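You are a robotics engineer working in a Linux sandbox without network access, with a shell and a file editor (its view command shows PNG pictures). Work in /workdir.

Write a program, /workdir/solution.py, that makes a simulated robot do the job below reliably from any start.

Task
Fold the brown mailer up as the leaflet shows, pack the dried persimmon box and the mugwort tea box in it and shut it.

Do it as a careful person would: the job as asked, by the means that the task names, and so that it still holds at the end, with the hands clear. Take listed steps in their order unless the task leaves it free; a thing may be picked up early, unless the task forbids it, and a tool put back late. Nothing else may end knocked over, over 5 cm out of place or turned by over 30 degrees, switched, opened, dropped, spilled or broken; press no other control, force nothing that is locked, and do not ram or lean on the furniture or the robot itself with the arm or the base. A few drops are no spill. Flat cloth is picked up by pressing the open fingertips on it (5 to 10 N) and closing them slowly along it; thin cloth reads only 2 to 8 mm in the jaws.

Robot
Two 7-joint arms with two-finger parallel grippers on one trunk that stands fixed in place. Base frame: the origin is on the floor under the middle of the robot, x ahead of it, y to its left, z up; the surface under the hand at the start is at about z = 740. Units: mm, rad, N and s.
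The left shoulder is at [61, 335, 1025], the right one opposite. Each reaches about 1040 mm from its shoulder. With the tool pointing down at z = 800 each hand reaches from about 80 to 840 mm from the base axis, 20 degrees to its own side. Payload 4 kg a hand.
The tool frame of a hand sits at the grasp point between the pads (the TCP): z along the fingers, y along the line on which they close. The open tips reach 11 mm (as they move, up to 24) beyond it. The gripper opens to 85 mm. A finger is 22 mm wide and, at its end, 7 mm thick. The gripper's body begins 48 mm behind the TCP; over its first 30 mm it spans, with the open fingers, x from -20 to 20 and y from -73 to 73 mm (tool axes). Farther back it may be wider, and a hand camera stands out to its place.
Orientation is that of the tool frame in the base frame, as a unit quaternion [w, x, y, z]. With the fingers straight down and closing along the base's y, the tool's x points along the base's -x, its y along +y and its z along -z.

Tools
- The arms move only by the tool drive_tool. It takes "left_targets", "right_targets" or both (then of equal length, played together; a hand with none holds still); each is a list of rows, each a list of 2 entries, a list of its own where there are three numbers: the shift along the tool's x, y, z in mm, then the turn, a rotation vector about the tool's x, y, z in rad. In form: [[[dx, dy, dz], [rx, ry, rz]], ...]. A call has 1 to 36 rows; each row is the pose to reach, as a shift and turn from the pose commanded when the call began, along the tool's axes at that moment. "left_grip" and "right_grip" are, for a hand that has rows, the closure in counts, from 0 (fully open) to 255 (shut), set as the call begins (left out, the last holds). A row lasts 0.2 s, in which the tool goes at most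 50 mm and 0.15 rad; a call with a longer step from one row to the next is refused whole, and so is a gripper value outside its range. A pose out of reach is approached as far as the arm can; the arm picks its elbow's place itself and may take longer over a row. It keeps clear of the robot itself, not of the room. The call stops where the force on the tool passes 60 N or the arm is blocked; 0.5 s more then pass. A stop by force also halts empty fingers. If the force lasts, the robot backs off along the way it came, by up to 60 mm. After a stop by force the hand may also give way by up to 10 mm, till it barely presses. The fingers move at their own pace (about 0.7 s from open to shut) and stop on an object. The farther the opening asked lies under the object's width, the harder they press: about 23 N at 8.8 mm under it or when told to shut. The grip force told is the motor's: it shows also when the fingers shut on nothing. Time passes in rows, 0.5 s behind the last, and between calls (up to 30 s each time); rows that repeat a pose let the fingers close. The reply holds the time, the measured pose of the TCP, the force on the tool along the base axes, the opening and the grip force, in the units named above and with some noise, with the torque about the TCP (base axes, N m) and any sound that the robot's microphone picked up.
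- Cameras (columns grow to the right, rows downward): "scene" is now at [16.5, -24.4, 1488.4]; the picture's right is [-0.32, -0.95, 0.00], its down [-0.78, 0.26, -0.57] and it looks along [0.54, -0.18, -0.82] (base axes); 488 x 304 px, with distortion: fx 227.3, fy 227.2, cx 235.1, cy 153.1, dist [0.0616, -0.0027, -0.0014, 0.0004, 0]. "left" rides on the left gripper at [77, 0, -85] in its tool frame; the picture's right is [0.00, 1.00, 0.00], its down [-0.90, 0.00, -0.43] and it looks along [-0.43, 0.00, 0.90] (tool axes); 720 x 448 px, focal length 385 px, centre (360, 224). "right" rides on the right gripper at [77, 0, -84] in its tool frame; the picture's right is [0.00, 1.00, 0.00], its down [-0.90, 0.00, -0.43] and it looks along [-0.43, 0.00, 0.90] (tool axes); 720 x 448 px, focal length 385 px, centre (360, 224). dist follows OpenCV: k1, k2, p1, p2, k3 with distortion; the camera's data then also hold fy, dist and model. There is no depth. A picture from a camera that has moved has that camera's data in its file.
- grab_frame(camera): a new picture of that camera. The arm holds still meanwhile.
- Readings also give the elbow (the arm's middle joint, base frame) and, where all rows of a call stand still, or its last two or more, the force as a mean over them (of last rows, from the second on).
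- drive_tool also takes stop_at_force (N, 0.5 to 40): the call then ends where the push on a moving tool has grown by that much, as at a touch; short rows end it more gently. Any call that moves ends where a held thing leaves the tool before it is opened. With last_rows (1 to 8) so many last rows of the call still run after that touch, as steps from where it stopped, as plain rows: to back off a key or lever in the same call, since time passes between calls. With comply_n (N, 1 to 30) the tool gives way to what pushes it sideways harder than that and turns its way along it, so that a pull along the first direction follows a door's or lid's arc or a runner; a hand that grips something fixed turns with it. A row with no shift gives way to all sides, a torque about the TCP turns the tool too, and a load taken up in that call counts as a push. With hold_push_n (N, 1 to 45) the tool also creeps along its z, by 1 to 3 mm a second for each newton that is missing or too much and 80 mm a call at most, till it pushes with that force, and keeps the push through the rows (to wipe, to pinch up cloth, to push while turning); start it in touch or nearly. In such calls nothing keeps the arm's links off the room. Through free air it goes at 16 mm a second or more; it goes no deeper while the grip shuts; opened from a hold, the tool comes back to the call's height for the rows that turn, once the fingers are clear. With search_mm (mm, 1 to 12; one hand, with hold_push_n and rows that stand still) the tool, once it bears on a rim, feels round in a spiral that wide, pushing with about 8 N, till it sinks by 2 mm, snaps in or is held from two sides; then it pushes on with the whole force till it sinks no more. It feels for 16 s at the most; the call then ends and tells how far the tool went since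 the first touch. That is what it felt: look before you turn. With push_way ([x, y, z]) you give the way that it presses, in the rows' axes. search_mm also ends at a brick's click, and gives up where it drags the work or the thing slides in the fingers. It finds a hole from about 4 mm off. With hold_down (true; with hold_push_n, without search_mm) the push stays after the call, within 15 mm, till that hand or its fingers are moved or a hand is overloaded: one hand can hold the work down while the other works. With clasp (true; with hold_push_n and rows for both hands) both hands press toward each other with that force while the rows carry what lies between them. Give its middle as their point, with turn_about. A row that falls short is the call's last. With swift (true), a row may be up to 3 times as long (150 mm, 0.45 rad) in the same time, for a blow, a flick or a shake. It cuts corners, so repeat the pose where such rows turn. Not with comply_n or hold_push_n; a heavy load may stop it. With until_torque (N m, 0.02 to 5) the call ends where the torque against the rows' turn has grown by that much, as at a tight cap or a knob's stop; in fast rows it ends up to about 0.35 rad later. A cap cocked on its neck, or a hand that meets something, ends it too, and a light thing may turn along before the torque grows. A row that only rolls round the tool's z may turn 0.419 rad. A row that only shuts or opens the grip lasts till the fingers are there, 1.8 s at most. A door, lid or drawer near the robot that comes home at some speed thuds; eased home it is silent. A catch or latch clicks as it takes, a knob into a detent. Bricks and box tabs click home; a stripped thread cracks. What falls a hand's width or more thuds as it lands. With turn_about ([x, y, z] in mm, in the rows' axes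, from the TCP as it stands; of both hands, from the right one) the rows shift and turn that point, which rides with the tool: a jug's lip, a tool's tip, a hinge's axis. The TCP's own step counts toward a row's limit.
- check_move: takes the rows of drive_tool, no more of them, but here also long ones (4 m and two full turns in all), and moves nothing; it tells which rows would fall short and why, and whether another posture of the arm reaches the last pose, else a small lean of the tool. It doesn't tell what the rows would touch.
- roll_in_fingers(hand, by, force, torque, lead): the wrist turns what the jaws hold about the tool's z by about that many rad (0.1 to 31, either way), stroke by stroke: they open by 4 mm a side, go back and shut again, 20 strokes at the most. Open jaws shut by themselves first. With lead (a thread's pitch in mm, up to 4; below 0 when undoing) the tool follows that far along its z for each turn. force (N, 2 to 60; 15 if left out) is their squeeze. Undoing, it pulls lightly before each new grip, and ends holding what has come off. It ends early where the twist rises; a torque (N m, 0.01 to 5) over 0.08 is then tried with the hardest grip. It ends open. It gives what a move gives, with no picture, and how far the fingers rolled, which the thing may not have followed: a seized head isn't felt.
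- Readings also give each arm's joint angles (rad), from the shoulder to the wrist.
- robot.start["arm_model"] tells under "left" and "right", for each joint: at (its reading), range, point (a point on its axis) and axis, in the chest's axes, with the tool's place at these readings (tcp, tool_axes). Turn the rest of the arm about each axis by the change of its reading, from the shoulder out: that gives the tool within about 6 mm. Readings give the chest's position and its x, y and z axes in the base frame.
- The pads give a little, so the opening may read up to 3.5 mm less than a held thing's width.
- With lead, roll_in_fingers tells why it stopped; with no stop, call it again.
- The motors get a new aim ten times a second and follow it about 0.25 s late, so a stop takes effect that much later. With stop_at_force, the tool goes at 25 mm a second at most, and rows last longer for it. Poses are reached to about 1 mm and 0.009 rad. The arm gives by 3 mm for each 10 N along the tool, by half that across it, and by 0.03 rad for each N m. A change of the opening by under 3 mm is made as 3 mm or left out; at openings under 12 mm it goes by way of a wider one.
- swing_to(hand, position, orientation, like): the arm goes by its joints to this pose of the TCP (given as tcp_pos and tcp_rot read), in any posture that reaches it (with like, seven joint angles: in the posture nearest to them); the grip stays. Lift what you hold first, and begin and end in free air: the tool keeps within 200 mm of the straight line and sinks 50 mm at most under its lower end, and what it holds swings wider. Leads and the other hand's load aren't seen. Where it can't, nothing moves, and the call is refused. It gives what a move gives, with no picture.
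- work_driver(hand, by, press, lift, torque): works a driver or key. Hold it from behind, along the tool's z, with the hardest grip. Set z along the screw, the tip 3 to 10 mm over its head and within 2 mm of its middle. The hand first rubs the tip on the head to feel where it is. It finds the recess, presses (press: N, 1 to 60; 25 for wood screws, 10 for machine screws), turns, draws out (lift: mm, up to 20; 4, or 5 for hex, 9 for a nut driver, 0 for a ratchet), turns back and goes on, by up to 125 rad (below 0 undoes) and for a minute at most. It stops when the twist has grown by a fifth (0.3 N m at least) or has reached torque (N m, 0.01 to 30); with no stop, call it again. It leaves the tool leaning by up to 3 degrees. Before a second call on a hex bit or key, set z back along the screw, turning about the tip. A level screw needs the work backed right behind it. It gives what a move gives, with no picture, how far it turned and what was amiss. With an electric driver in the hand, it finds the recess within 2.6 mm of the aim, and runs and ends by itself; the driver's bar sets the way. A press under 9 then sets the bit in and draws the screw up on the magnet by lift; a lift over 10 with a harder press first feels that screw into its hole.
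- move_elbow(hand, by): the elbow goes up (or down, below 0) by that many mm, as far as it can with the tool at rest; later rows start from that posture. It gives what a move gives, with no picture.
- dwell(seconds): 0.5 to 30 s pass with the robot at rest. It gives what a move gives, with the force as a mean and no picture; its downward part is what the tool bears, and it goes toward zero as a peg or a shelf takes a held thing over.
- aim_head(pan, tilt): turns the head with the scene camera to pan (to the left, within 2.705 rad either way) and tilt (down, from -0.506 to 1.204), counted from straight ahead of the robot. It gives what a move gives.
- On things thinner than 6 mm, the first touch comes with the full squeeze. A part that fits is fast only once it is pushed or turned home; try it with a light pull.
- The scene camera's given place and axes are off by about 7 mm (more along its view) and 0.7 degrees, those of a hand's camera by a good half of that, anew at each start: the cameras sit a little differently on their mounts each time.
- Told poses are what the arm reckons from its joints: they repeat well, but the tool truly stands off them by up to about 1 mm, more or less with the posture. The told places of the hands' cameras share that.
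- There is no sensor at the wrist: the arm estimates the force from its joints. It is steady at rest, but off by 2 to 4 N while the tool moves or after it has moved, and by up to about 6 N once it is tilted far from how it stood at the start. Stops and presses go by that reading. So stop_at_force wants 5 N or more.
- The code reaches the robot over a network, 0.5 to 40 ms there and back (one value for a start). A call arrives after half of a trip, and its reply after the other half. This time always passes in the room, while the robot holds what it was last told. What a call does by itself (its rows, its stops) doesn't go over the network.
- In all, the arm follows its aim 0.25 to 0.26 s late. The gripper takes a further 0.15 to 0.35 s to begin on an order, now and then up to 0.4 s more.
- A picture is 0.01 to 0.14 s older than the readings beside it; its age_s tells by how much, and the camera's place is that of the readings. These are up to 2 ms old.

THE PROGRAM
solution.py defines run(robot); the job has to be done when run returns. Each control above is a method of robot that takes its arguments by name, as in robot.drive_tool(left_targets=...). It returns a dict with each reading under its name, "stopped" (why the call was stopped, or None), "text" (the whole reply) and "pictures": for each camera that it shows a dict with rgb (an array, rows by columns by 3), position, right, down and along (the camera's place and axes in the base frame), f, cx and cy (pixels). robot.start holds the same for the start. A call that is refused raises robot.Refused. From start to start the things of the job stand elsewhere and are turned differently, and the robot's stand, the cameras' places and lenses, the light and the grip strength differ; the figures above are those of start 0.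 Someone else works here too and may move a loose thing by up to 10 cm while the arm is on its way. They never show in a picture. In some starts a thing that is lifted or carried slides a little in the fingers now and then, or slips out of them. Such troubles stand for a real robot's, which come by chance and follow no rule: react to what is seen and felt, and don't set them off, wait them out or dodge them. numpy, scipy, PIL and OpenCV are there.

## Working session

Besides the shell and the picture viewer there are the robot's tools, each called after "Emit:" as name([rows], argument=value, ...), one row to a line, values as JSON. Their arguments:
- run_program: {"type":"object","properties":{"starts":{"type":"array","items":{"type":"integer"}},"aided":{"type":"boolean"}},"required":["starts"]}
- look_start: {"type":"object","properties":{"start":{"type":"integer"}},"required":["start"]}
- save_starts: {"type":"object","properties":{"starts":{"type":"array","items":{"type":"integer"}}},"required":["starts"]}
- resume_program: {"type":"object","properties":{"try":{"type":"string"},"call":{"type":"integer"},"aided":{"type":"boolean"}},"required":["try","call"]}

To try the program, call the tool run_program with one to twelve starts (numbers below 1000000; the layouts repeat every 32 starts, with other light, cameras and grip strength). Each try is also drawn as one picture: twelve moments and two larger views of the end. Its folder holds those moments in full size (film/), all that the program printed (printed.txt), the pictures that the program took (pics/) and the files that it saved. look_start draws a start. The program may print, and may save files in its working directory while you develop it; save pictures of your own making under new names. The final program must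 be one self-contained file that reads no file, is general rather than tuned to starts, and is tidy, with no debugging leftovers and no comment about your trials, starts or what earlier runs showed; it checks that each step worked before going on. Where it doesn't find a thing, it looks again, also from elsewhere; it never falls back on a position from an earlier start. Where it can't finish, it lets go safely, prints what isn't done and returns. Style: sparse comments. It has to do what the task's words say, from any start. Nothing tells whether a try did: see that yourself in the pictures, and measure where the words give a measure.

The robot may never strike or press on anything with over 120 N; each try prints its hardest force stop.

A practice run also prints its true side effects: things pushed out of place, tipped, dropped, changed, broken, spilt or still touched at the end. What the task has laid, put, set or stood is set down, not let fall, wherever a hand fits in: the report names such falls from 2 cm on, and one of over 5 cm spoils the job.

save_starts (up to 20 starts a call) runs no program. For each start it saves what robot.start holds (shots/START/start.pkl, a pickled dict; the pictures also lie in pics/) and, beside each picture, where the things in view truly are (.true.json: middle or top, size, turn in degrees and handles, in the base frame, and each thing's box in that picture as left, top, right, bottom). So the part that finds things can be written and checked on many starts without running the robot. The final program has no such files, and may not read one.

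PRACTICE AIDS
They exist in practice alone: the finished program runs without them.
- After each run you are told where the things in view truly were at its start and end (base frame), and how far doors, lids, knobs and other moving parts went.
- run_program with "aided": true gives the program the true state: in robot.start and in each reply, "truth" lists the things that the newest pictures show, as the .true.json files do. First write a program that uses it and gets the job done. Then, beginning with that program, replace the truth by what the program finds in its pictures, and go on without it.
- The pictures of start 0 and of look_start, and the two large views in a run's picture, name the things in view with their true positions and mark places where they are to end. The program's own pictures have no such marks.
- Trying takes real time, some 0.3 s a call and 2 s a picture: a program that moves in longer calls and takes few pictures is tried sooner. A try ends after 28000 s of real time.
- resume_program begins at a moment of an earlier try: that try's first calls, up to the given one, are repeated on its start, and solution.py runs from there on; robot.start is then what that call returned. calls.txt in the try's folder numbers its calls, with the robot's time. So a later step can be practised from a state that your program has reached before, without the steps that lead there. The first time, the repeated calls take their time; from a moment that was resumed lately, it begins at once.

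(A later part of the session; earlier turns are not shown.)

```bash
cd /workdir; cat src/a_core.py src/b_model.py
```

```text
"""Folds a roll-end mailer from its flat blank, packs two small boxes in it and shuts it."""
import re
from collections import namedtuple
from contextlib import suppress
from functools import partial

import cv2
import numpy as np
from scipy.spatial.transform import Rotation

LEFT, RIGHT = 1, -1
HAND = {LEFT: 'left', RIGHT: 'right'}
TABLE_Z = 740.0
SHOULDER, REACH = np.array([61.0, 335.0]), 710.0
MOST_ROWS = 36


class Failed(Exception):
    pass


# ---------------------------------------------------------------- geometry

def vec(*a):
    return np.array(a, float)


def unit(v):
    return np.asarray(v, float) / np.linalg.norm(v)


def sin(deg):
    return np.sin(np.radians(deg))


def cos(deg):
    return np.cos(np.radians(deg))


def turn(x=0.0, y=0.0, z=0.0):
    """Rotation matrix of a rotation vector given in degrees."""
    return cv2.Rodrigues(np.radians(vec(x, y, z)))[0]


def rotvec(R):
    return Rotation.from_matrix(R).as_rotvec()


DOWN = np.diag([-1.0, 1.0, -1.0])


def attitude(side, roll=0.0, tilt=0.0, lean=0.0):
    """Tool down with its camera toward the robot, rolled, then pointed inward by tilt and ahead by lean."""
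    return turn(x=-side * tilt) @ turn(y=-lean) @ turn(z=side * roll) @ DOWN


def attitude_angles(side, R):
    """Inverse of attitude, with the roll in the range that the wrist can pass through."""
    x, y, z = Rotation.from_matrix(R @ DOWN).as_euler('XYZ', degrees=True)
    return vec((side * z + 50) % 360 - 50, -side * x, -y)


def tip_reach(opening):
    """How far the fingertips stand beyond the TCP."""
    return np.sqrt(57.5 ** 2 - (opening / 2 - 5.7) ** 2) - 33


def counts(opening):
    return int(np.clip(round(255 * (1 - opening / 85.2)), 0, 255))


class Frame:
    """A place on the table: x toward the lid, y to the left, z up from the table top."""

    def __init__(self, x, y, yaw):
        self.origin, self.yaw, self.R = vec(x, y, TABLE_Z), yaw, turn(z=yaw)

    def point(self, p):
        return self.origin + np.asarray(p, float) @ self.R.T

    def local(self, p):
        return (np.asarray(p, float) - self.origin) @ self.R

    def pose(self, p, R, tool_point=(0, 0, 0)):
        """The TCP pose that brings a point of the tool to p."""
        return self.point(p - R @ np.asarray(tool_point, float)), self.R @ R

    def tip(self, p, R, opening=0.0):
        return self.pose(vec(*p), R, (0, 0, tip_reach(opening)))

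    def low_tip(self, p, R):
        """Like tip for shut fingers, but the height is that of their lowest corner."""
        return self.tip(vec(*p) + [0, 0, 11 * abs(R[2, 0]) + 7.5 * abs(R[2, 1])], R)


# ---------------------------------------------------------------- motion

class Arms:
    """Drives both hands through absolute poses and keeps track of what was commanded."""

    def __init__(self, robot):
        self.robot, self.reply, self.clicks = robot, robot.start, 0
        self.error = {side: np.zeros(3) for side in HAND}
        self.goal = {side: self.pose(side) for side in HAND}

    def call(self, control, **arguments):
        try:
            self.reply = control(**arguments)
        except self.robot.Refused as refusal:
            raise Failed(f'a move was refused ({refusal})') from refusal
        self.clicks += self.reply['text'].count('click')

    def read(self, side, name):
        return np.array(self.reply[f'{HAND[side]}_{name}'], float)

    def pose(self, side):
        w, x, y, z = self.read(side, 'tcp_rot')
        return self.read(side, 'tcp_pos') + self.error[side], Rotation.from_quat([x, y, z, w]).as_matrix()

    def correct(self, side, error):
        """Takes into account by how much the tool truly stands off its readings."""
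        self.goal[side] = self.shifted(side, error - self.error[side])
        self.error[side] = error

    def lag(self, side):
        """How far something holds the hand off its commanded place."""
        return self.pose(side)[0] - self.goal[side][0]

    @staticmethod
    def between(side, a, b):
        (p0, R0), (p1, R1) = a, b
        change = rotvec(R0.T @ R1)
        if np.linalg.norm(change) < 0.7:
            return (lambda t: (p0 + t * (p1 - p0), R0 @ Rotation.from_rotvec(t * change).as_matrix()),
                    np.linalg.norm(change))
        a0, a1 = attitude_angles(side, R0), attitude_angles(side, R1)
        at = lambda t: (p0 + t * (p1 - p0), attitude(side, *(a0 + t * (a1 - a0))))
        steps = [np.linalg.norm(rotvec(at(t)[1].T @ at(t + 0.1)[1])) for t in np.arange(10) / 10]
        return at, 10 * max(steps)

    def rows(self, ways, step):
        ways = {side: [self.goal[side], *way] for side, way in ways.items()}
        rows = {side: [] for side in ways}
        for i in range(1, max(map(len, ways.values()))):
            legs = {s: (w[min(i - 1, len(w) - 1)], w[min(i, len(w) - 1)]) for s, w in ways.items()}
            paths = {s: self.between(s, *leg) for s, leg in legs.items()}
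            n = max(max(np.linalg.norm(b[0] - a[0]) / step, paths[s][1] / 0.14) for s, (a, b) in legs.items())
            n = max(1, int(np.ceil(n - 1e-6)))
            for side, (at, _) in paths.items():
                rows[side] += [at(k / n) for k in range(1, n + 1)]
        return rows

    def move(self, ways, step=45.0, opening=None, rest=0, touch=None, carrying=False):
        """Plays a list of poses for each hand, at most step mm a row; tells whether a touch of that force ended it."""
        rows = {side: r + r[-1:] * rest for side, r in self.rows(ways, step).items()}
        aims = {side: rows.get(side, [self.goal[side]]) for side in HAND}
        call = {f'{HAND[side]}_grip': counts(mm) for side, mm in (opening or {}).items()}
        if touch:
            call['stop_at_force'] = touch
        for side in rows:
            p0, R0 = self.goal[side]
            call[f'{HAND[side]}_targets'] = [[((p - p0) @ R0).tolist(), rotvec(R0.T @ R).tolist()]
                                             for p, R in rows[side][:MOST_ROWS]]
        self.call(self.robot.drive_tool, **call)
        stopped, text = self.reply['stopped'], self.reply['text']
        short = 'out of reach' in text or 'short by' in text
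        for side in HAND:
            self.goal[side] = self.pose(side) if stopped or (short and side in rows) else aims[side][:MOST_ROWS][-1]
        if stopped and 'left the tool' in stopped and not carrying:
            # Card that springs out from between the jaws ends a call too.
            done = int(re.search(r'row (\d+)', stopped)[1]) - 1
            return self.move({side: way[min(done, len(way) - 1):] for side, way in aims.items()}, step, touch=touch)
        if short or (stopped and not touch):
            raise Failed(f'a move was stopped ({stopped})' if stopped else 'a pose is out of reach')
        if not stopped and max(map(len, rows.values())) > MOST_ROWS:
            return self.move({side: way[MOST_ROWS:] for side, way in rows.items()}, step, touch=touch, carrying=carrying)
        return bool(stopped)

    def swing(self, side, pose):
        """Goes to a pose by the joints, into the posture with the elbow up that the job is done in."""
        x, y, z, w = Rotation.from_matrix(pose[1]).as_quat()
        self.call(self.robot.swing_to, hand=HAND[side], position=(pose[0] - self.error[side]).tolist(),
                  orientation=[w, x, y, z], like=[0.0, 0.6, 0.0, 1.2, 0.0, 1.3, -1.5])
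        self.goal[side] = self.pose(side) if self.reply['stopped'] else pose

    def wrist_flipped(self, side):
        return self.read(side, 'joint angles')[5] < 0

    def raise_elbow(self, side):
        self.call(self.robot.move_elbow, hand=HAND[side], by=100)

    def go(self, side, *way, opening=None, **options):
        return self.move({side: way}, opening=None if opening is None else {side: opening}, **options)

    def grip(self, side, opening):
        self.go(side, self.goal[side], opening=opening)

    def grips(self, side, least, most):
        return least < self.read(side, 'opening') < most

    def shifted(self, side, by):
        p, R = self.goal[side]
        return p + by, R

    def backed(self, side, mm):
        p, R = self.goal[side]
        return p - mm * R[:, 2], R

    def wait(self, seconds):
        self.call(self.robot.dwell, seconds=seconds)


# ---------------------------------------------------------------- the blank

CARD = 2.6
MID = CARD / 2
FLOOR_X, FLOOR_Y, EAR_Y, WING_Y = 59.0, 98.3, 95.0, 87.0
LID_X, TUCK_X, TOP_Y, INNER_Y, EDGE_Y = 122.4, 237.0, 161.3, 168.2, 228.8
RIM_WIDTH = 12.0

Item = namedtuple('Item', 'name colour length width height level')
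PERSIMMONS = Item('dried persimmon box', 'orange', 120, 55, 20, CARD)
TEA = Item('mugwort tea box', 'green', 100, 50, 18, CARD + PERSIMMONS.height)


def oblong(x0, x1, y0, y1):
    return [(x0, y0), (x1, y0), (x1, y1), (x0, y1)]


def panels():
    """Name: parent, a point on its crease, the crease's axis and its outline, all as the blank lies flat."""
    out = {
        'floor': (None, None, None, oblong(-FLOOR_X, FLOOR_X, -FLOOR_Y, FLOOR_Y)),
        'front': ('floor', (-FLOOR_X, 0), (0, 1, 0), oblong(-121.5, -FLOOR_X, -EAR_Y, EAR_Y)),
        'back': ('floor', (FLOOR_X, 0), (0, -1, 0), oblong(FLOOR_X, LID_X, -EAR_Y, EAR_Y)),
        'lid': ('back', (LID_X, 0), (0, -1, 0), oblong(LID_X, TUCK_X, -WING_Y, WING_Y)),
        'tuck': ('lid', (TUCK_X, 0), (0, -1, 0), [(TUCK_X, -82.5), (272, -82.5), (287, -76), (293, -61),
                                                  (293, 61), (287, 76), (272, 82.5), (TUCK_X, 82.5)]),
    }
    ear = [(61.5, EAR_Y), (119.6, EAR_Y), (117.6, 125), (103.7, 149.5), (66, 149.5), (61.5, 145)]
    wing = [(124.4, WING_Y), (229, WING_Y), (211.4, 140.5), (173, 140.5), (152.4, 127.4), (137.4, 114.5), (127.3, 100)]
    for s in HAND:
        for name, parent, y, outline in (
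                ('front ear', 'front', EAR_Y, [(-x, y) for x, y in ear[::-1]]),
                ('back ear', 'back', EAR_Y, ear),
                ('wing', 'lid', WING_Y, wing),
                ('outer', 'floor', FLOOR_Y, oblong(-60.2, 60.2, FLOOR_Y, TOP_Y)),
                ('top', ('outer', s), TOP_Y, oblong(-56, 56, TOP_Y, INNER_Y)),
                ('inner', ('top', s), INNER_Y, [(-56, INNER_Y), (56, INNER_Y), (53, EDGE_Y), (-53, EDGE_Y)]),
                ('front tab', ('inner', s), EDGE_Y, oblong(-42, -20, EDGE_Y, EDGE_Y + CARD)),
                ('back tab', ('inner', s), EDGE_Y, oblong(20, 42, EDGE_Y, EDGE_Y + CARD))):
            out[name, s] = (parent, (0, s * y), (s, 0, 0), [(a, s * b) for a, b in outline][::s])
    return out


def slab(outline, thickness):
    return np.array([(x, y, z) for z in (0.0, thickness) for x, y in outline])


PANELS = panels()
SLABS = {name: slab(panel[3], CARD) for name, panel in PANELS.items()}


def placements(angles):
    """For each panel, the rotation and shift that take it from the flat blank to where these fold angles put it."""
    out = {'floor': (np.eye(3), np.zeros(3))}
    for name, (parent, point, axis, _) in list(PANELS.items())[1:]:
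        R0, t0 = out[parent]
        R, p = turn(*(vec(*axis) * angles.get(name, 0.0))), vec(*point, MID)
        out[name] = R0 @ R, R0 @ (p - R @ p) + t0
    return out


def carried(name, angles, p, R=np.eye(3)):
    """A point and an attitude that ride on a panel."""
    Rp, t = placements(angles)[name]
    return Rp @ vec(*p) + t, Rp @ R
```

```bash
cd /workdir; sed -n 1,420p src/m_job.py
```

```text
# ---------------------------------------------------------------- the job

Hold = namedtuple('Hold', 'side take opening way_out')


def apart(a, b):
    """How far two places lie apart, in mm and in degrees."""
    return vec(np.linalg.norm(a.origin - b.origin), abs((a.yaw - b.yaw + 90) % 180 - 90))


def walls(back, front, spread):
    return {'back': (back, spread), 'front': (front, spread)}


def side_wall(side, outer, top, inner, spread):
    return {('outer', side): (outer, spread), ('top', side): (top, spread), ('inner', side): (inner, spread)}


class Job:
    def __init__(self, robot):
        self.arms, self.eyes = Arms(robot), Eyes(robot)
        self.goal = self.held = self.bearing = None
        self.places = {}

    @property
    def box(self):
        return self.eyes.box

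    def steps(self):
        """What is to be done, what does it, and what tells that it is done."""
        def shows(side, folds, shares=(0, 0.25, 0.5)):
            return partial(self.look, side, folds, shares)

        wings = {('wing', side): (2, 3) for side in HAND}
        yield 'find the things', self.survey, lambda: self.goal is not None
        yield "bring the blank to the table's edge", self.square_up, self.squared
        yield 'raise the back wall', self.raise_back, shows(RIGHT, {'back': (76, 6), 'lid': (-7, 3)} | wings)
        yield 'raise the front wall', self.raise_front, shows(RIGHT, {'front': (77, 6)})
        for side in (RIGHT, LEFT):
            ears = {('front ear', side): (89, 4), ('back ear', side): (89, 4)}
            yield f'fold the {HAND[side]} ears in', partial(self.fold_ears, side), shows(side, walls(63, 65, 5) | ears)
        for side in (LEFT, RIGHT):
            wall = f'the {HAND[side]} wall'
            yield f'raise {wall}', partial(self.raise_side, side), shows(side, side_wall(side, 39, 3, 19, 5))
            yield f'crease {wall}', partial(self.crease_side, side), shows(side, side_wall(side, 52, 52, 20, 6))
            yield f'lock {wall}', partial(self.roll_side, side), shows(-side, walls(89, 89, 2) | side_wall(side, 89.6, 93, 87, 1))
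        for item in (PERSIMMONS, TEA):
            yield f'pack the {item.name}', partial(self.pack, item), partial(self.packed, item)
        yield 'fold the tuck flap', self.fold_tuck, shows(RIGHT, {'back': (91, 2), 'tuck': (80, 5)})
        for side in (RIGHT, LEFT):
            yield f'fold the {HAND[side]} wing', partial(self.fold_wing, side), shows(side, {('wing', side): (96, 4)})
        yield 'shut the lid', self.shut_lid, shows(LEFT, {'lid': (89, 3), 'tuck': (91, 1)}, (0, 0.25, 0.5, 0.7, 0.85))
        yield 'press the lid home', self.press_lid, self.lid_flush

    def attempt(self, action, done, tries=4):
        for n in range(tries):
            try:
                if n:
                    self.clear()
                    if done():
                        return
                action()
                if done():
                    return
                trouble = Failed('the pictures do not show it done')
            except Failed as failure:
                trouble = failure
        raise trouble

    def clear(self):
        """Sets down what is carried, lets go of everything and takes both hands out of the way."""
        arms, holder = self.arms, self.held and self.held.side
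        for side in sorted(HAND, key=lambda side: side == holder):
            with suppress(Failed):
                if side == holder:
                    self.release()
                elif arms.read(side, 'grip_force') > 10 and arms.grips(side, 1, 70):
                    if arms.grips(side, 15, 70):
                        arms.go(side, arms.shifted(side, (0, 0, -90)), step=5, touch=6)
                    arms.grip(side, arms.read(side, 'opening') + 10)
            with suppress(Failed):
                arms.go(side, arms.backed(side, 40), step=15)
            self.withdraw(side)

    def withdraw(self, side):
        p, R = self.arms.goal[side]
        x, y, z = self.box.local(p)
        with suppress(Failed):
            self.arms.go(side, *((self.box.point((x, out, max(z, 150))), R) for out in (y, side * max(side * y, 280))))
        self.arms.swing(side, self.park(side))

    # ------------------------------------------------------------ looking

    def stand(self):
        """A place near the mailer around which both hands move freely."""
        return Frame(*np.clip(self.box.origin[:2], (520, -190), (610, 80)), 0)

    def park(self, side, y=330):
        return self.stand().tip((60, side * y, 230), attitude(side, 270))

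    def vantage(self, side, frame=None):
        return (frame or self.box).tip((-30, side * 205, 195), attitude(side, 180, 25, 15))

    def beside(self, side, y=140):
        """A pose on the way to and from a forward lean that keeps the wrist from passing through straight."""
        return self.box.tip((-65, side * y, 140), attitude(side, 15, -5, 5))

    def look(self, side, expected=None, shares=()):
        """Sees where the mailer stands now and tells whether it has the expected folds."""
        for _ in range(4):
            before = self.box
            if self.arms.wrist_flipped(side):
                self.withdraw(side)
            self.arms.go(side, self.vantage(side), opening=0)
            there = self.eyes.track(self.eyes.view(HAND[side]), expected or {}, shares)
            if there is None:
                self.eyes.scan()
            elif apart(before, self.box)[0] < 25:
                return there
        raise Failed('the mailer cannot be made out')

    def find(self, item, side):
        """Searches the table for a small box, on that side first."""
        for side in (side, -side):
            if self.held and self.held.side == side:
                self.release()
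            for y in (330, 450, 220):
                self.arms.go(side, self.park(side, y), opening=0)
                place, sure = self.eyes.spot(self.eyes.view(HAND[side]), item)
                if sure:
                    return place
            self.arms.go(side, self.park(side))
        raise Failed(f'the {item.name} is nowhere to be seen')

    def survey(self):
        arms, eyes = self.arms, self.eyes
        eyes.scan()
        for side in (RIGHT, LEFT):
            arms.swing(side, self.park(side))
        arms.move({side: [arms.goal[side]] for side in HAND}, opening=dict.fromkeys(HAND, 0))
        views, stand = [eyes.view(camera) for camera in HAND.values()], self.stand()
        for side in HAND:
            overhead = stand.tip((-40, -side * 110, 260), attitude(-side, 45, 20))
            arms.move({side: [self.vantage(side, stand)], -side: [overhead]})
            views += [eyes.view(HAND[side]), eyes.view(HAND[-side])]
        eyes.calibrate(views)
        for side, camera in HAND.items():
            arms.correct(side, vec(*(eyes.mounts[camera, i] for i in range(3))))
        arms.go(LEFT, self.vantage(LEFT, stand))
        for item, side in ((PERSIMMONS, LEFT), (TEA, RIGHT)):
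            sightings = (eyes.spot(view, item) for view in views)
            self.places[item] = next((place for place, sure in sightings if sure), None) or self.find(item, side)
        y = 0.0
        for place in self.places.values():
            other = eyes.edge.local(place.origin)[1]
            y = min(y, other - 245) if self.side_of(place) == LEFT else max(y, other + 300)
        self.goal = Frame(*eyes.edge.point((85, y, 0))[:2], eyes.edge.yaw)

    def side_of(self, place):
        return LEFT if place.origin[1] > self.box.origin[1] else RIGHT

    # ------------------------------------------------------------ holding

    def press(self, side, x, y, R, give=15.0):
        """Holds the card down with shut fingertips; the arm's give makes the force."""
        self.arms.go(side, self.box.low_tip((x, y, 10), R))
        self.arms.go(side, self.box.low_tip((x, y, CARD - give), R), step=7)

    def lift_off(self, side, up=35.0):
        self.arms.go(side, self.arms.shifted(side, (0, 0, up)), step=12)

    def hold(self, side, take):
        """Has one hand keep the mailer in place, and the other look at it afresh."""
        if not self.held or self.held[:2] != (side, take):
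            self.release()
            self.held = Hold(side, take, *take(side))
            self.look(-side)

    def release(self):
        if self.bearing:
            self.eyes.folds.update(walls(63, 65, 5), lid=(-7, 3))
        if self.held:
            side, _, opening, (first, *rest) = self.held
            self.held = self.bearing = None
            self.arms.go(side, first, opening=opening, step=6, rest=2)
            self.arms.go(side, *rest)
            self.arms.go(side, self.vantage(side), opening=0)

    def hold_floor(self, side):
        box = self.box
        if side == LEFT:
            x, R = 15, attitude(side, 10, 25)
            way = [box.tip((-30, 190, 170), attitude(side, 40, 25)), box.tip((0, 75, 100), R)]
        else:
            x, R = -3, attitude(side, 270, 15)
            way = [box.low_tip((-8, -150, 150), R), box.low_tip((x, -70, 85), R)]
        way.append(box.low_tip((x, side * 55, 30), R))
        self.arms.go(side, *way, opening=0)
        self.press(side, x, side * 55, R)
        return 0, way[::-1]

    def hold_ears(self, side):
        """Stands the front and back walls up by drawing two ears together and pressing them on the floor."""
        arms = self.arms

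        def at(z, opening):
            return self.box.tip((0, side * 97, z), attitude(side, 270), opening)

        way = [self.box.tip((-20, side * 190, 170), attitude(side, 270, 15)), at(110, 60)]
        arms.go(side, *way)
        arms.go(side, at(78, 66), opening=66, rest=3)
        arms.go(side, at(61, 66), step=5)
        arms.go(side, at(55, 46), opening=46, step=3, rest=1)
        arms.go(side, at(40, 28), opening=28, step=3, rest=1)
        if arms.lag(side)[2] < 3.5:
            raise Failed('the fingers missed the ears')
        self.bearing = {True: arms.goal[side], False: arms.shifted(side, (0, 0, arms.lag(side)[2] + 1.5))}
        self.eyes.folds.update(walls(92, 92, 2), lid=(-10, 3))
        return 60, [at(66, 60), *way[::-1]]

    def bear(self, side, firmly):
        """A firm hold on the ears leans the walls into the side wall's way; a light one lets the box slide."""
        if self.bearing:
            self.arms.go(side, self.bearing[firmly], step=3, rest=1)

    def hold_wall_top(self, side):
        high, near, down = (self.box.tip((0, side * 91, z), attitude(side)) for z in (115, 74, 50))
        self.arms.go(side, high, opening=0)
        self.arms.go(side, near)
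        self.arms.go(side, down, step=4, rest=3)
        return 0, [near, high]

    def hold_wall(self, side):
        """Grips a side wall, with the hand leaning out of the way."""
        arms, R = self.arms, attitude(side, lean=42)
        way = [self.beside(side), self.box.tip((-39, side * 94.8, 92), R, 9)]
        arms.go(side, *way, opening=32)
        way.append(self.box.tip((-26, side * 94.8, 52), R, 9))
        arms.go(side, way[-1], step=12)
        arms.grip(side, 0)
        if not arms.grips(side, 5, 14):
            raise Failed('the fingers missed the wall')
        return 32, way[::-1]

    # ------------------------------------------------------------ folding

    def squared(self, slack=1.0):
        x, y, _ = self.goal.local(self.box.origin)
        return max(abs(x) / 5, abs(y) / 12, abs(self.box.yaw - self.goal.yaw) / 2.5) < slack

    def square_up(self):
        """Drags the blank with both hands till its front wall hangs over the table's edge."""
        arms, goal = self.arms, self.goal

        def tips(box, z):
            return {s: [box.tip((35, s * 165, z), attitude(s, roll))] for s, roll in ((LEFT, 50), (RIGHT, 180))}

        for _ in range(5):
            box = self.box
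            if self.squared():
                return
            arms.move({s: tips(box, 50)[s] + tips(box, 9)[s] for s in HAND}, opening=dict.fromkeys(HAND, 0))
            arms.move(tips(box, -3), step=6)
            far = max(np.linalg.norm(tips(box, 0)[s][0][0] - tips(goal, 0)[s][0][0]) for s in HAND)
            stops = [Frame(*(box.origin + t * (goal.origin - box.origin))[:2], box.yaw + 1.15 * t * (goal.yaw - box.yaw))
                     for t in np.linspace(0, 1 + 3 / far, int(far // 25) + 2)[1:]]
            arms.move({s: [tips(f, -3)[s][0] for f in stops] for s in HAND}, step=13)
            arms.move(tips(stops[-1], 20), step=12)
            self.eyes.box = goal
            self.look(RIGHT)

    def peel(self, side, R, x, crease, radius, angle):
        """Lifts a flat flap by friction: the finger's back pushes on its free edge and follows it round."""
        def at(a, r, z=0.0):
            return self.box.low_tip((x, side * (crease + r * cos(a) + 7.5), z + r * sin(a)), R)

        self.arms.go(side, at(0, radius + 9, 50), at(0, radius + 9, 8), opening=0)
        self.arms.go(side, at(0, radius + 8, -1.5), at(0, radius - 7, -1.0), step=4)
        self.arms.go(side, *(at(a, radius - 7, 0.5) for a in np.linspace(0, angle, int(angle / 5) + 1)[1:]))
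        self.arms.go(side, at(angle, radius + 8, 2), step=8)

    def raise_back(self):
        """Peels up a wing of the lid and, gripping it, folds the back wall far enough over to keep its bend."""
        self.square_up()
        arms, box = self.arms, self.box
        holding = attitude(LEFT, 20, lean=22)
        arms.go(LEFT, box.low_tip((192, 45, 50), holding), opening=0)
        self.press(LEFT, 192, 45, holding)
        self.peel(RIGHT, attitude(RIGHT, 180, lean=10), 188, WING_Y, 54.5, 75)
        self.lift_off(LEFT)

        def wing(back, lid, fold, twist=0.0, depth=0.0):
            angles = {'back': back, 'lid': lid, ('wing', RIGHT): fold}
            R = turn(y=twist) @ attitude(RIGHT, 180, tilt=90)
            return box.tip(*carried(('wing', RIGHT), angles, (190, -123 + depth, MID), R), CARD)

        def through(*knots):
            return [wing(*(vec(*a) + t * (vec(*b) - a))) for a, b in zip(knots, knots[1:]) for t in np.arange(1, 7) / 6]

        holding = attitude(LEFT, 0, lean=44)
        arms.move({LEFT: [box.low_tip((-35, 10, 40), holding)],
                   RIGHT: [box.tip((190, -165, 75), attitude(RIGHT, 180, tilt=30)), wing(0, 0, 33, depth=-35)]},
                  opening={RIGHT: 24})
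        self.press(LEFT, -35, 10, holding, 12)
        arms.go(RIGHT, wing(0, 0, 33), step=12)
        self.pinch(RIGHT, arms.goal[RIGHT])
        most = (138, -12, -12, 14)
        arms.go(RIGHT, *through((0, 0, 33, 0), (30, 0, 15, 0), (65, -3, 0, 4), (100, -8, -8, 10), most), carrying=True)
        arms.wait(7)
        arms.go(RIGHT, *through(most, (108, -6, -6, 6), (78, 0, 4, 0)))
        arms.grip(RIGHT, 30)
        arms.go(RIGHT, arms.backed(RIGHT, 70), step=20)
        self.lift_off(LEFT)
        arms.go(LEFT, self.beside(LEFT))

    def pinch(self, side, pose):
        self.arms.go(side, pose, opening=0, step=4, rest=2)
        if not self.arms.grips(side, 1.2, 6):
            raise Failed('the fingers missed the card')

    def raise_front(self):
        """Reaches under the overhanging wall from beyond the table's edge and pushes it over."""
        if not self.squared(2):
            self.square_up()
        self.hold(LEFT, self.hold_floor)
        arms, box, R = self.arms, self.box, attitude(RIGHT, lean=40)

        def nose(x, z):
            return box.pose(vec(x, -30, z), R, (-11, 0, tip_reach(0)))

        def under(a):
            overlap = 32 - a / 4
            return nose(-FLOOR_X - 62.5 * cos(a) + overlap * cos(50), 62.5 * sin(a) - overlap * sin(50))

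        def behind(a, r=43.0):
            return nose(-FLOOR_X - r * cos(a) - MID * sin(a), MID + r * sin(a) - MID * cos(a))

        aside = box.tip((-90, -140, 140), attitude(RIGHT, 30, 5, 10))
        arms.go(RIGHT, aside, nose(-128, 45), nose(-128, 10))
        arms.go(RIGHT, nose(-128, -33), nose(-101, -33), step=20)
        arms.go(RIGHT, *(under(a) for a in range(0, 50, 7)), *(behind(a) for a in range(58, 143, 7)))
        arms.wait(7)
        arms.go(RIGHT, *(behind(a) for a in (120, 100, 80)), nose(-105, 60), step=15)
        arms.go(RIGHT, nose(-105, 95), aside)

    def fold_ears(self, side):
        self.hold(-side, self.hold_floor)
        arms, box, R = self.arms, self.box, attitude(side, 180, tilt=55)
        arms.raise_elbow(side)
        arms.go(side, box.tip((-87, side * 190, 90), R))
        for end in (-1, 1):
            def at(inward, out):
                return box.tip((end * (65 - inward), side * (EAR_Y + out + 4.3), 32), R)

            def sweep(a):
                r, corner = (44, -11) if a <= 90 else (np.interp(a, (90, 150), (22, 43)), 11)
                return at(r * sin(a) - MID * cos(a) + corner, r * cos(a) + MID * sin(a))

            arms.go(side, at(-22, 75))
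            arms.go(side, at(-22, 42), step=20)
            arms.go(side, *(sweep(a) for a in (*range(0, 161, 10), 167)))
            arms.wait(4)
            arms.go(side, at(34, -15), at(34, 75), step=20)

    def raise_side(self, side):
        """Peels up the side flap's end, slips the fingertips under it and sweeps the outer wall up."""
        self.hold(-side, self.hold_floor if side == LEFT else self.hold_wall_top)
        self.peel(side, attitude(side, 180), 0, 166, 63.3, 60)
        self.look(side, {('top', side): (2, 2), ('inner', side): (16, 10)})
        arms, box = self.arms, self.box

        def tip(y, z, tilt):
            return box.tip((0, side * y, z), attitude(side, 180, tilt))

        def sweep(a):
            r = np.interp(a, (0, 20, 50), (128, 120, 114))
            return tip(FLOOR_Y + r * cos(a), r * sin(a), np.interp(a, (12, 45), (28, 55)))

        arms.go(side, tip(245, 60, 20))
        arms.go(side, tip(243, 40, 20), tip(240, 7, 28), tip(227, 7, 28), step=15)
        arms.go(side, *(sweep(a) for a in np.arange(8, 105, 4)))
        arms.go(side, *(sweep(a) for a in (85, 70, 55, 40)), tip(235, 70, 55))

    def crease_side(self, side):
        """Breaks the first of the two creases at the wall's top: a push close to it, then a flat press on it."""
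        self.hold(-side, self.hold_ears if side == LEFT else self.hold_wall_top)
        arms, box = self.arms, self.box

        def corner(outer, top, inner, tilt, sink=0.0):
            angles = {('outer', side): outer, ('top', side): top, ('inner', side): inner}
            p, _ = carried(('inner', side), angles, (0, side * (INNER_Y + 16), 0))
            return box.pose(p - vec(0, 0, sink), attitude(side, 90, tilt), (11, 0, tip_reach(0)))

        arms.go(side, box.tip((0, side * 235, 65), attitude(side, 90, 55)), corner(22, 5, 20, 62))
        arms.go(side, *(corner(a, 5, 20, np.interp(a, (45, 90), (62, 45))) for a in range(26, 91, 4)))
        arms.go(side, corner(93, 15, 28, 30), corner(93, 35, 32, 12), corner(93, 60, 25, 2, 2), step=3)
        self.bear(-side, False)
        arms.go(side, corner(93, 85, 5, -3, 6), corner(93, 90, 0, -8, 13), step=3)
        arms.wait(4)
        arms.go(side, corner(90, 60, 20, 0), corner(80, 40, 20, 20), corner(60, 40, 20, 35), corner(35, 30, 20, 50),
                box.tip((0, side * 235, 110), attitude(side, 110, 40)), step=20)
        self.bear(-side, True)

    def roll_side(self, side):
        """One finger tucks the inner wall down while the other follows the outer wall; then the jaws squeeze both."""
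        self.hold(-side, self.hold_ears if side == LEFT else self.hold_wall_top)
        arms, box, clicks = self.arms, self.box, self.arms.clicks

        def pad(y, z, opening, tilt=0.0, roll=0.0):
            return box.pose(vec(0, side * y, z), attitude(side, roll, tilt), (0, -side * opening / 2, tip_reach(opening)))

        arms.go(side, box.tip((0, side * 235, 140), attitude(side, 60, 10)), pad(180, 115, 66, 10, 20),
                pad(160, 90, 66, 10, 15), opening=66)
        arms.go(side, pad(118, 86, 66, 10, 5), pad(98, 85, 66, 10), pad(78, 78, 66, 10), step=8)
        self.bear(-side, False)
        arms.go(side, pad(60, 65, 66, 5), pad(50, 52, 66), step=8)
        for y, z in ((53, 38), (60, 24), (65, 13), (70, 9)):
            arms.go(side, pad(y, z, 101 - y), opening=101 - y, step=5, rest=1)
        self.release()
```

```bash
cd /workdir; sed -n 420,600p src/m_job.py; cat dev/hooks.py; cat lg.sh
```

```text
        self.release()
        arms.go(side, pad(90, 10, 9.5), opening=0, step=2.5, rest=3)
        if not arms.grips(side, 5, 13):
            raise Failed('the inner wall does not go home')
        arms.go(side, pad(90, 10, 9.5), opening=30, rest=2)
        arms.go(side, box.tip((0, side * 95, 90), attitude(side)), step=25)
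        self.held = Hold(side, self.hold_wall_top, *self.hold_wall_top(side))
        if arms.clicks < clicks + 2:
            arms.go(side, arms.shifted(side, (0, 0, -7)), step=2, rest=8)
            arms.go(side, arms.shifted(side, (0, 0, 7)))

    # ------------------------------------------------------------ packing

    def draw_near(self, side, item):
        """Slides a small box toward the robot with the fingertips on its top."""
        x, y, _ = self.places[item].origin
        there, here, R = Frame(x, y, 0), Frame(x - 90, y, 0), attitude(side, 270, lean=28)
        self.arms.go(side, Frame(min(x, 740), y, 0).low_tip((0, 0, 70), R), there.low_tip((0, 0, item.height + 15), R), opening=0)
        self.arms.go(side, there.low_tip((0, 0, item.height - 5), R), here.low_tip((0, 0, item.height - 5), R), step=7)
        self.lift_off(side)
        self.places[item] = here

    def approach(self, side, item):
        """Brings the open jaws over a small box and follows it till it lies still."""
        arms, near = self.arms, False
        for _ in range(10):
            was = self.places[item]
            if near:
                arms.go(side, was.tip((0, 0, 40), attitude(side, 270), item.width), opening=76)
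            else:
                x, y, _ = was.origin
                arms.go(side, Frame(min(x, 700), y, 0).tip((0, -side * 10, 170), attitude(side, 270)), opening=76)
            place, sure = self.eyes.spot(self.eyes.view(HAND[side]), item)
            if place is None and not near:
                place = self.find(item, side)
            if place:
                place = self.places[item] = Frame(*place.origin[:2], side * ((side * place.yaw + 145) % 180 - 145))
                if self.side_of(place) != side:
                    break
                if sure and np.linalg.norm(place.origin[:2] - SHOULDER * (1, side)) > REACH:
                    self.draw_near(side, item)
                    sure = False
                if near and sure and max(apart(was, place)) < 4:
                    return place
            near = sure
        raise Failed(f'the {item.name} cannot be got at')

    def pack(self, item):
        side = self.side_of(self.places[item])
        self.hold(-side, self.hold_wall)
        place = self.approach(side, item)
        arms, box, R, z = self.arms, self.box, attitude(side, 270), max(5.0, 12.5 - item.level)

        def at(x, y, height):
            return box.tip((x, side * y, z + height), R, item.width)

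        if arms.go(side, place.tip((0, 0, z), R, item.width), step=10, touch=10):
            raise Failed(f'the fingers came down on the {item.name}')
        arms.grip(side, 0)
        if not arms.grips(side, item.width - 5, item.width + 3):
            raise Failed(f'the fingers missed the {item.name}')
        arms.go(side, arms.shifted(side, (0, 0, 15)), step=10, carrying=True)
        x, y, _ = box.local(place.origin)
        arms.go(side, at(max(x - 30, 20), max(side * y - 30, 225), 15), at(20, 225, 15), at(-8, 195, 20), at(-8, 178, 76),
                at(-8, 10, 76), at(2, 10, 60), at(2, 10, item.level + 15), step=30, carrying=True)
        arms.go(side, at(2, 10, item.level - 1), step=5)
        arms.go(side, arms.goal[side], opening=item.width + 4, rest=2)
        arms.go(side, at(2, 10, 60), at(-10, 25, 95), step=20)
        arms.go(side, box.tip((-30, side * 150, 150), attitude(side, 270, 15)))

    def packed(self, item):
        """Tells whether a small box lies flat in the mailer, clear of its walls."""
        side = -self.held.side if self.held else RIGHT
        self.look(side)
        place, sure = self.eyes.spot(self.eyes.latest, item, item.level)
        return sure and all(abs(self.box.local(place.origin)[:2]) < (30, 40))

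    # ------------------------------------------------------------ shutting

    def fold_tuck(self):
        self.hold(LEFT, self.hold_wall)
        arms, box = self.arms, self.box

        def flap(fold, y=57.0, lid=0.0):
            angles = {'back': 90, 'lid': lid, 'tuck': fold}
            return box.tip(*carried('tuck', angles, (270, -y, MID), attitude(RIGHT, 0, 90)), CARD)

        arms.go(RIGHT, box.tip((0, -150, 190), attitude(RIGHT, 270, 40)), flap(5, 135, -5), opening=76)
        arms.go(RIGHT, flap(5, lid=-5), step=20)
        self.pinch(RIGHT, flap(0))
        arms.go(RIGHT, *(flap(a) for a in range(8, 137, 8)), carrying=True)
        arms.wait(6)
        arms.go(RIGHT, *(flap(a) for a in range(128, 79, -8)))
        arms.grip(RIGHT, 30)
        arms.go(RIGHT, flap(80, 165), step=25)

    def fold_wing(self, side):
        """Sweeps the wing round with one finger, then pinches it against the lid."""
        self.hold(-side, self.hold_wall)
        arms, box = self.arms, self.box

        def tips(x, y, opening):
            return box.tip((x, side * y, 133), attitude(side, 270, 82), opening)

        def sweep(a):
            r, corner = (46, 7) if a <= 90 else (39, 0)
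            return tips(FLOOR_X - r * sin(a) + MID * cos(a) + corner + 25, WING_Y + r * cos(a) + MID * sin(a), 50)

        arms.go(side, tips(-10, 185, 50), tips(118, 175, 50), opening=50)
        arms.go(side, tips(118, 133, 50), step=20)
        arms.go(side, *(sweep(a) for a in range(0, 141, 10)))
        arms.go(side, tips(FLOOR_X - 3, 50, 12), opening=12, rest=2)
        arms.wait(3)
        arms.go(side, tips(FLOOR_X - 8, 55, 50), opening=50, rest=2)
        arms.go(side, tips(FLOOR_X - 12, 90, 50), tips(FLOOR_X - 12, 135, 50), step=15)
        arms.go(side, box.tip((-10, side * 190, 150), attitude(side, 270, 60)))

    def on_lid(self, angle, above=0.0):
        p, _ = carried('lid', {'back': 90, 'lid': angle}, (LID_X + 85, -62, 0))
        return self.box.pose(p + vec(0, 0, above), attitude(RIGHT, 270, 25), (11, 0, tip_reach(0)))

    def shut_lid(self):
        """The left jaws sit astride the tuck flap's crease and steer it in; then the right hand takes the lid over."""
        self.hold(RIGHT, self.hold_wall)
        arms, box = self.arms, self.box

        def astride(lid, tuck, opening, lean=0.0):
            p, _ = carried('tuck', {'back': 90, 'lid': lid, 'tuck': tuck}, (TUCK_X + 34, 22, 0))
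            return box.pose(p, attitude(LEFT, 270, 0, lean), (0, -opening / 2, tip_reach(opening)))

        arms.go(LEFT, box.tip((40, 170, 235), attitude(LEFT, 270, 40)), box.tip((50, 22, 225), attitude(LEFT, 270), 60), opening=60)
        arms.go(LEFT, astride(0, 65, 60), step=15)
        arms.go(LEFT, *(astride(0, a, 60) for a in range(70, 125, 6)))
        arms.go(LEFT, astride(2, 124, 31), opening=31, step=8, rest=2)
        arms.go(LEFT, *(astride(a, 122, 31) for a in range(8, 25, 4)))
        self.held = None
        arms.grip(RIGHT, 32)
        arms.go(RIGHT, arms.backed(RIGHT, 45), self.beside(RIGHT, 200))
        arms.go(RIGHT, box.tip((-15, -200, 150), attitude(RIGHT, 270, 25)), opening=0)
        arms.go(LEFT, *(astride(a, 120, 36, (a - 24) * 0.55) for a in range(28, 69, 4)), opening=36)
        arms.go(RIGHT, self.on_lid(68, 25), self.on_lid(68, 8), self.on_lid(69), step=20)
        arms.go(LEFT, arms.backed(LEFT, 60), opening=48, step=12)
        arms.go(RIGHT, *(self.on_lid(a) for a in range(72, 91, 2)))
        self.bear_on_lid(5)

    def bear_on_lid(self, seconds):
        """The crease sets while it is held; a lid that is let go quickly jumps up."""
        self.arms.go(RIGHT, self.on_lid(90, -10), step=4)
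        self.arms.wait(seconds)
        self.arms.go(RIGHT, self.on_lid(90, 14), step=1.5)
        self.arms.go(RIGHT, self.on_lid(90, 45))
        self.arms.move({side: [self.vantage(side)] for side in HAND})

    def press_lid(self):
        self.arms.go(RIGHT, self.on_lid(90, 60), self.on_lid(90, 25), opening=0)
        self.bear_on_lid(30)

    def lid_flush(self):
        """Seen from low down at the side, a lid that stands ajar shows above the walls."""
        self.look(LEFT)
        self.arms.go(LEFT, self.box.tip((-45, 185, 80), attitude(LEFT, 90, 84)))
        angle = self.eyes.gauge(self.eyes.view(HAND[LEFT]), 'lid', range(75, 91))
        self.arms.go(LEFT, self.vantage(LEFT))
        return angle > 86


def run(robot):
    job = Job(robot)
    steps = list(job.steps())
    for n, (_, action, done) in enumerate(steps):
        try:
            job.attempt(action, done)
        except Failed as failure:
            with suppress(Failed):
                job.clear()
            print(f'Gave up, since {failure}. Not done:', '; '.join(what for what, _, _ in steps[n:]))
            return
    print('The mailer is folded up, packed and shut.')

# ---- dev hooks
import json
def things(o):
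    t=o['truth']
    if isinstance(t,dict): t=t.get('things',t)
    return {x['name'].replace('brown mailer ',''):x for x in t}
def ang(o):
    if 'truth' not in o: return ''
    T=things(o); m=T.get('brown mailer')
    return ' '.join(f"{''.join(w[0] for w in n.split())}={t['now']:.{DEC}f}" for n,t in sorted(T.items()) if 'now' in t and abs(t['now'])>0.9)+(f" M{m['centre']} {m['yaw']+90} {m['tilt']}".replace('.0','') if m else '')
def true_frame(o):
    T=things(o); m=T['brown mailer']; A=[(0,0)]; B=[m['centre'][:2]]
    flat=lambda *n:all(k in T and abs(T[k]['now'])<3 for k in n)
    for n,p in(('front wall',(-59,0)),('back wall',(59,0)),('left outer wall',(0,98.3)),('right outer wall',(0,-98.3))):
        if n in T: A.append(p); B.append(T[n]['pivot'][:2])
    for n,s in(('left',1),('right',-1)):
        if flat(n+' outer wall',n+' wall top'):
            A.append((0,161.3*s)); B.append(T[n+' wall top']['pivot'][:2])
            if n+' inner wall' in T: A.append((0,168.2*s)); B.append(T[n+' inner wall']['pivot'][:2])
    A=np.array(A,float); B=np.array(B,float)
    if len(A)<3: return Frame(m['centre'][0],m['centre'][1],m['yaw']+90)
    a=(A-A.mean(0))@[1,1j]; c=(B-B.mean(0))@[1,1j]; z=(c*a.conj()).sum(); z/=abs(z)
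    t=B.mean(0)@[1,1j]-z*(A.mean(0)@[1,1j]); return Frame(t.real,t.imag,np.degrees(np.angle(z)))
class Logged:
    def __init__(s,r): s.r=r; s.start=r.start; s.Refused=r.Refused; s.job=None; s.f=open('log.txt','w'); s.n=BASE; s.last=r.start
    def say(s,t): s.f.write(f'{s.n} >> {t}\n'); s.f.flush()
    def __getattr__(s,name):
        fn=getattr(s.r,name)
        def call(**k):
            import sys
            try: o=fn(**k)
            except s.Refused as e: s.n+=1; s.say(f'REFUSED {name} {e}'); raise
            s.n+=1; s.last=o
            if name=='grab_frame':
                j=s.job; pickle.dump(dict(pic=o['pictures'][k['camera']],truth=o.get('truth'),camera=k['camera'],state=freeze(j)),open(f'v{s.n:03d}.pkl','wb'))
            fr=sys._getframe(1)
            while fr and (fr.f_code.co_name in('call','move','go','grip','wait','<lambda>','swing','view','<listcomp>')): fr=fr.f_back
            t=f"{s.n} {fr.f_code.co_name[:12]}:{fr.f_lineno} t{o.get('time')}"
            for sd,h in HAND.items():
                if h+'_tcp_pos' not in o or (name=='drive_tool' and h+'_targets' not in k) or name in('grab_frame','check_move') or k.get('hand',h)!=h: continue
                w,x,y,z=o[h+'_tcp_rot']; R=Rotation.from_quat([x,y,z,w]).as_matrix(); p=np.array(o[h+'_tcp_pos'])+R[:,2]*tip_reach(max(0,min(85,o[h+'_opening'])))
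                p=s.job.box.local(p+s.job.arms.error[sd])
                t+=f" {h[0].upper()}{p.round(1).tolist()} F{np.round(o[h+'_ft_force']).astype(int).tolist()} o{o[h+'_opening']:.0f}/{o[h+'_grip_force']:.0f}".replace(', ',' ')
            note=' / '.join(l for l in o.get('text','').split('\n') if l and not l.startswith(('time','left_','right_','chest','head')) and 'joints allow' not in l)
            s.f.write(t+' '+ang(o)+' '+note[:260]+' ## '+str(o.get('left_joint angles'))+str(o.get('right_joint angles'))+'\n'); s.f.flush()
            return o
        return call

import pickle,base64,zlib
BASE=0; STATE=None; DEC=0
def freeze(j):
    f=lambda F:F and (*map(float,F.origin[:2]),float(F.yaw)); e=j.eyes
    return dict(goal=f(j.goal),places={i.name:f(p) for i,p in j.places.items()},held=j.held and (j.held[0],j.held[1].__name__,*j.held[2:]),bearing=j.bearing,
                box=f(e.box),edge=f(e.edge),mounts=dict(e.mounts),folds=dict(e.folds),error=dict(j.arms.error),aim=dict(j.arms.goal))
def thaw(j,d):
    f=lambda t:t and Frame(*t); e=j.eyes
    j.goal=f(d['goal']); j.places={i:f(d['places'][i.name]) for i in(PERSIMMONS,TEA) if i.name in d['places']}; h=d['held']; j.held=h and Hold(h[0],getattr(j,h[1]),*h[2:]); j.bearing=d['bearing']
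    e.box=f(d['box']); e.edge=f(d['edge']); e.mounts=dict(d['mounts']); e.folds=dict(d['folds']); j.arms.error=d['error']; j.arms.goal=d['aim']
def brief(a): return ' '.join((k[:2] if isinstance(k,str) else 'LR'[k[1]<0]+''.join(w[0] for w in k[0].split()))+'=%.0f'%v for k,v in a.items() if k in PANELS)
def watched(robot):
    robot=Logged(robot); init,steps,track,spot,clear=Job.__init__,Job.steps,Eyes.track,Eyes.spot,Job.clear
    def new_init(j,r):
        init(j,r); robot.job=j
        if STATE: thaw(j,STATE)
    def new_steps(j):
        for i,(what,action,done) in enumerate(steps(j)):
            def act(i=i,what=what,action=action):
                robot.say(f'STEP {i} {what}'); pickle.dump(dict(freeze(j),step=i),open(f's{robot.n:03d}.pkl','wb'))
                try: action()
                except Failed as e: robot.say(f'FAILED {e}'); print(robot.n,what,'FAILED',e); raise
            def check(what=what,done=done):
                try: r=done()
                except Failed as e: robot.say(f'CHECK FAILED {e}'); print(robot.n,what,'CHECK FAILED',e); raise
                if not r: robot.say('NOT DONE'); print(robot.n,what,'NOT DONE')
                return r
            if not STATE or i>=STATE['step']: yield what,act,check
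    def new_track(e,view,expected,*a):
        r=track(e,view,expected,*a); t=''
        if robot.last.get('truth') and 'brown mailer' in things(robot.last):
            F=true_frame(robot.last); t=str(np.round([*F.local(e.box.origin)[:2],e.box.yaw-F.yaw],1).tolist())
        robot.say(f'track {r} err{t} '+brief({k:v for k,v in e.angles.items() if k in expected})); return r
    def new_spot(e,view,item,*a):
        p,sure=spot(e,view,item,*a); t=''
        if p and robot.last.get('truth') and item.name in things(robot.last):
            T=things(robot.last)[item.name]; t=f"true {T['centre']} {T['yaw']} tilt {T['tilt']}"
        robot.say(f"spot {item.name[:7]} {p and np.round([*p.origin[:2],p.yaw],1).tolist()} {sure} {t}"); return p,sure
    gauge=Eyes.gauge
    def new_gauge(e,*a):
        r=gauge(e,*a); robot.say(f'gauge {r}'); return r
    Eyes.gauge=new_gauge
    Job.__init__,Job.steps,Eyes.track,Eyes.spot=new_init,new_steps,new_track,new_spot
    return robot
plain_run=run
def run(robot): plain_run(watched(robot))
#!/bin/bash
# lg.sh [from [to]] : log of the newest run, without joints
d=$(ls -d /workdir/runs/* | tail -1); [ -n "$D" ] && d=$(ls -d /workdir/runs/$D*)
f=$(find $d -name log.txt); sed 's/ ##.*//' $f | awk -v a=${1:-0} -v b=${2:-9999} '$1>=a && $1<=b' | cut -c1-${W:-200}
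```

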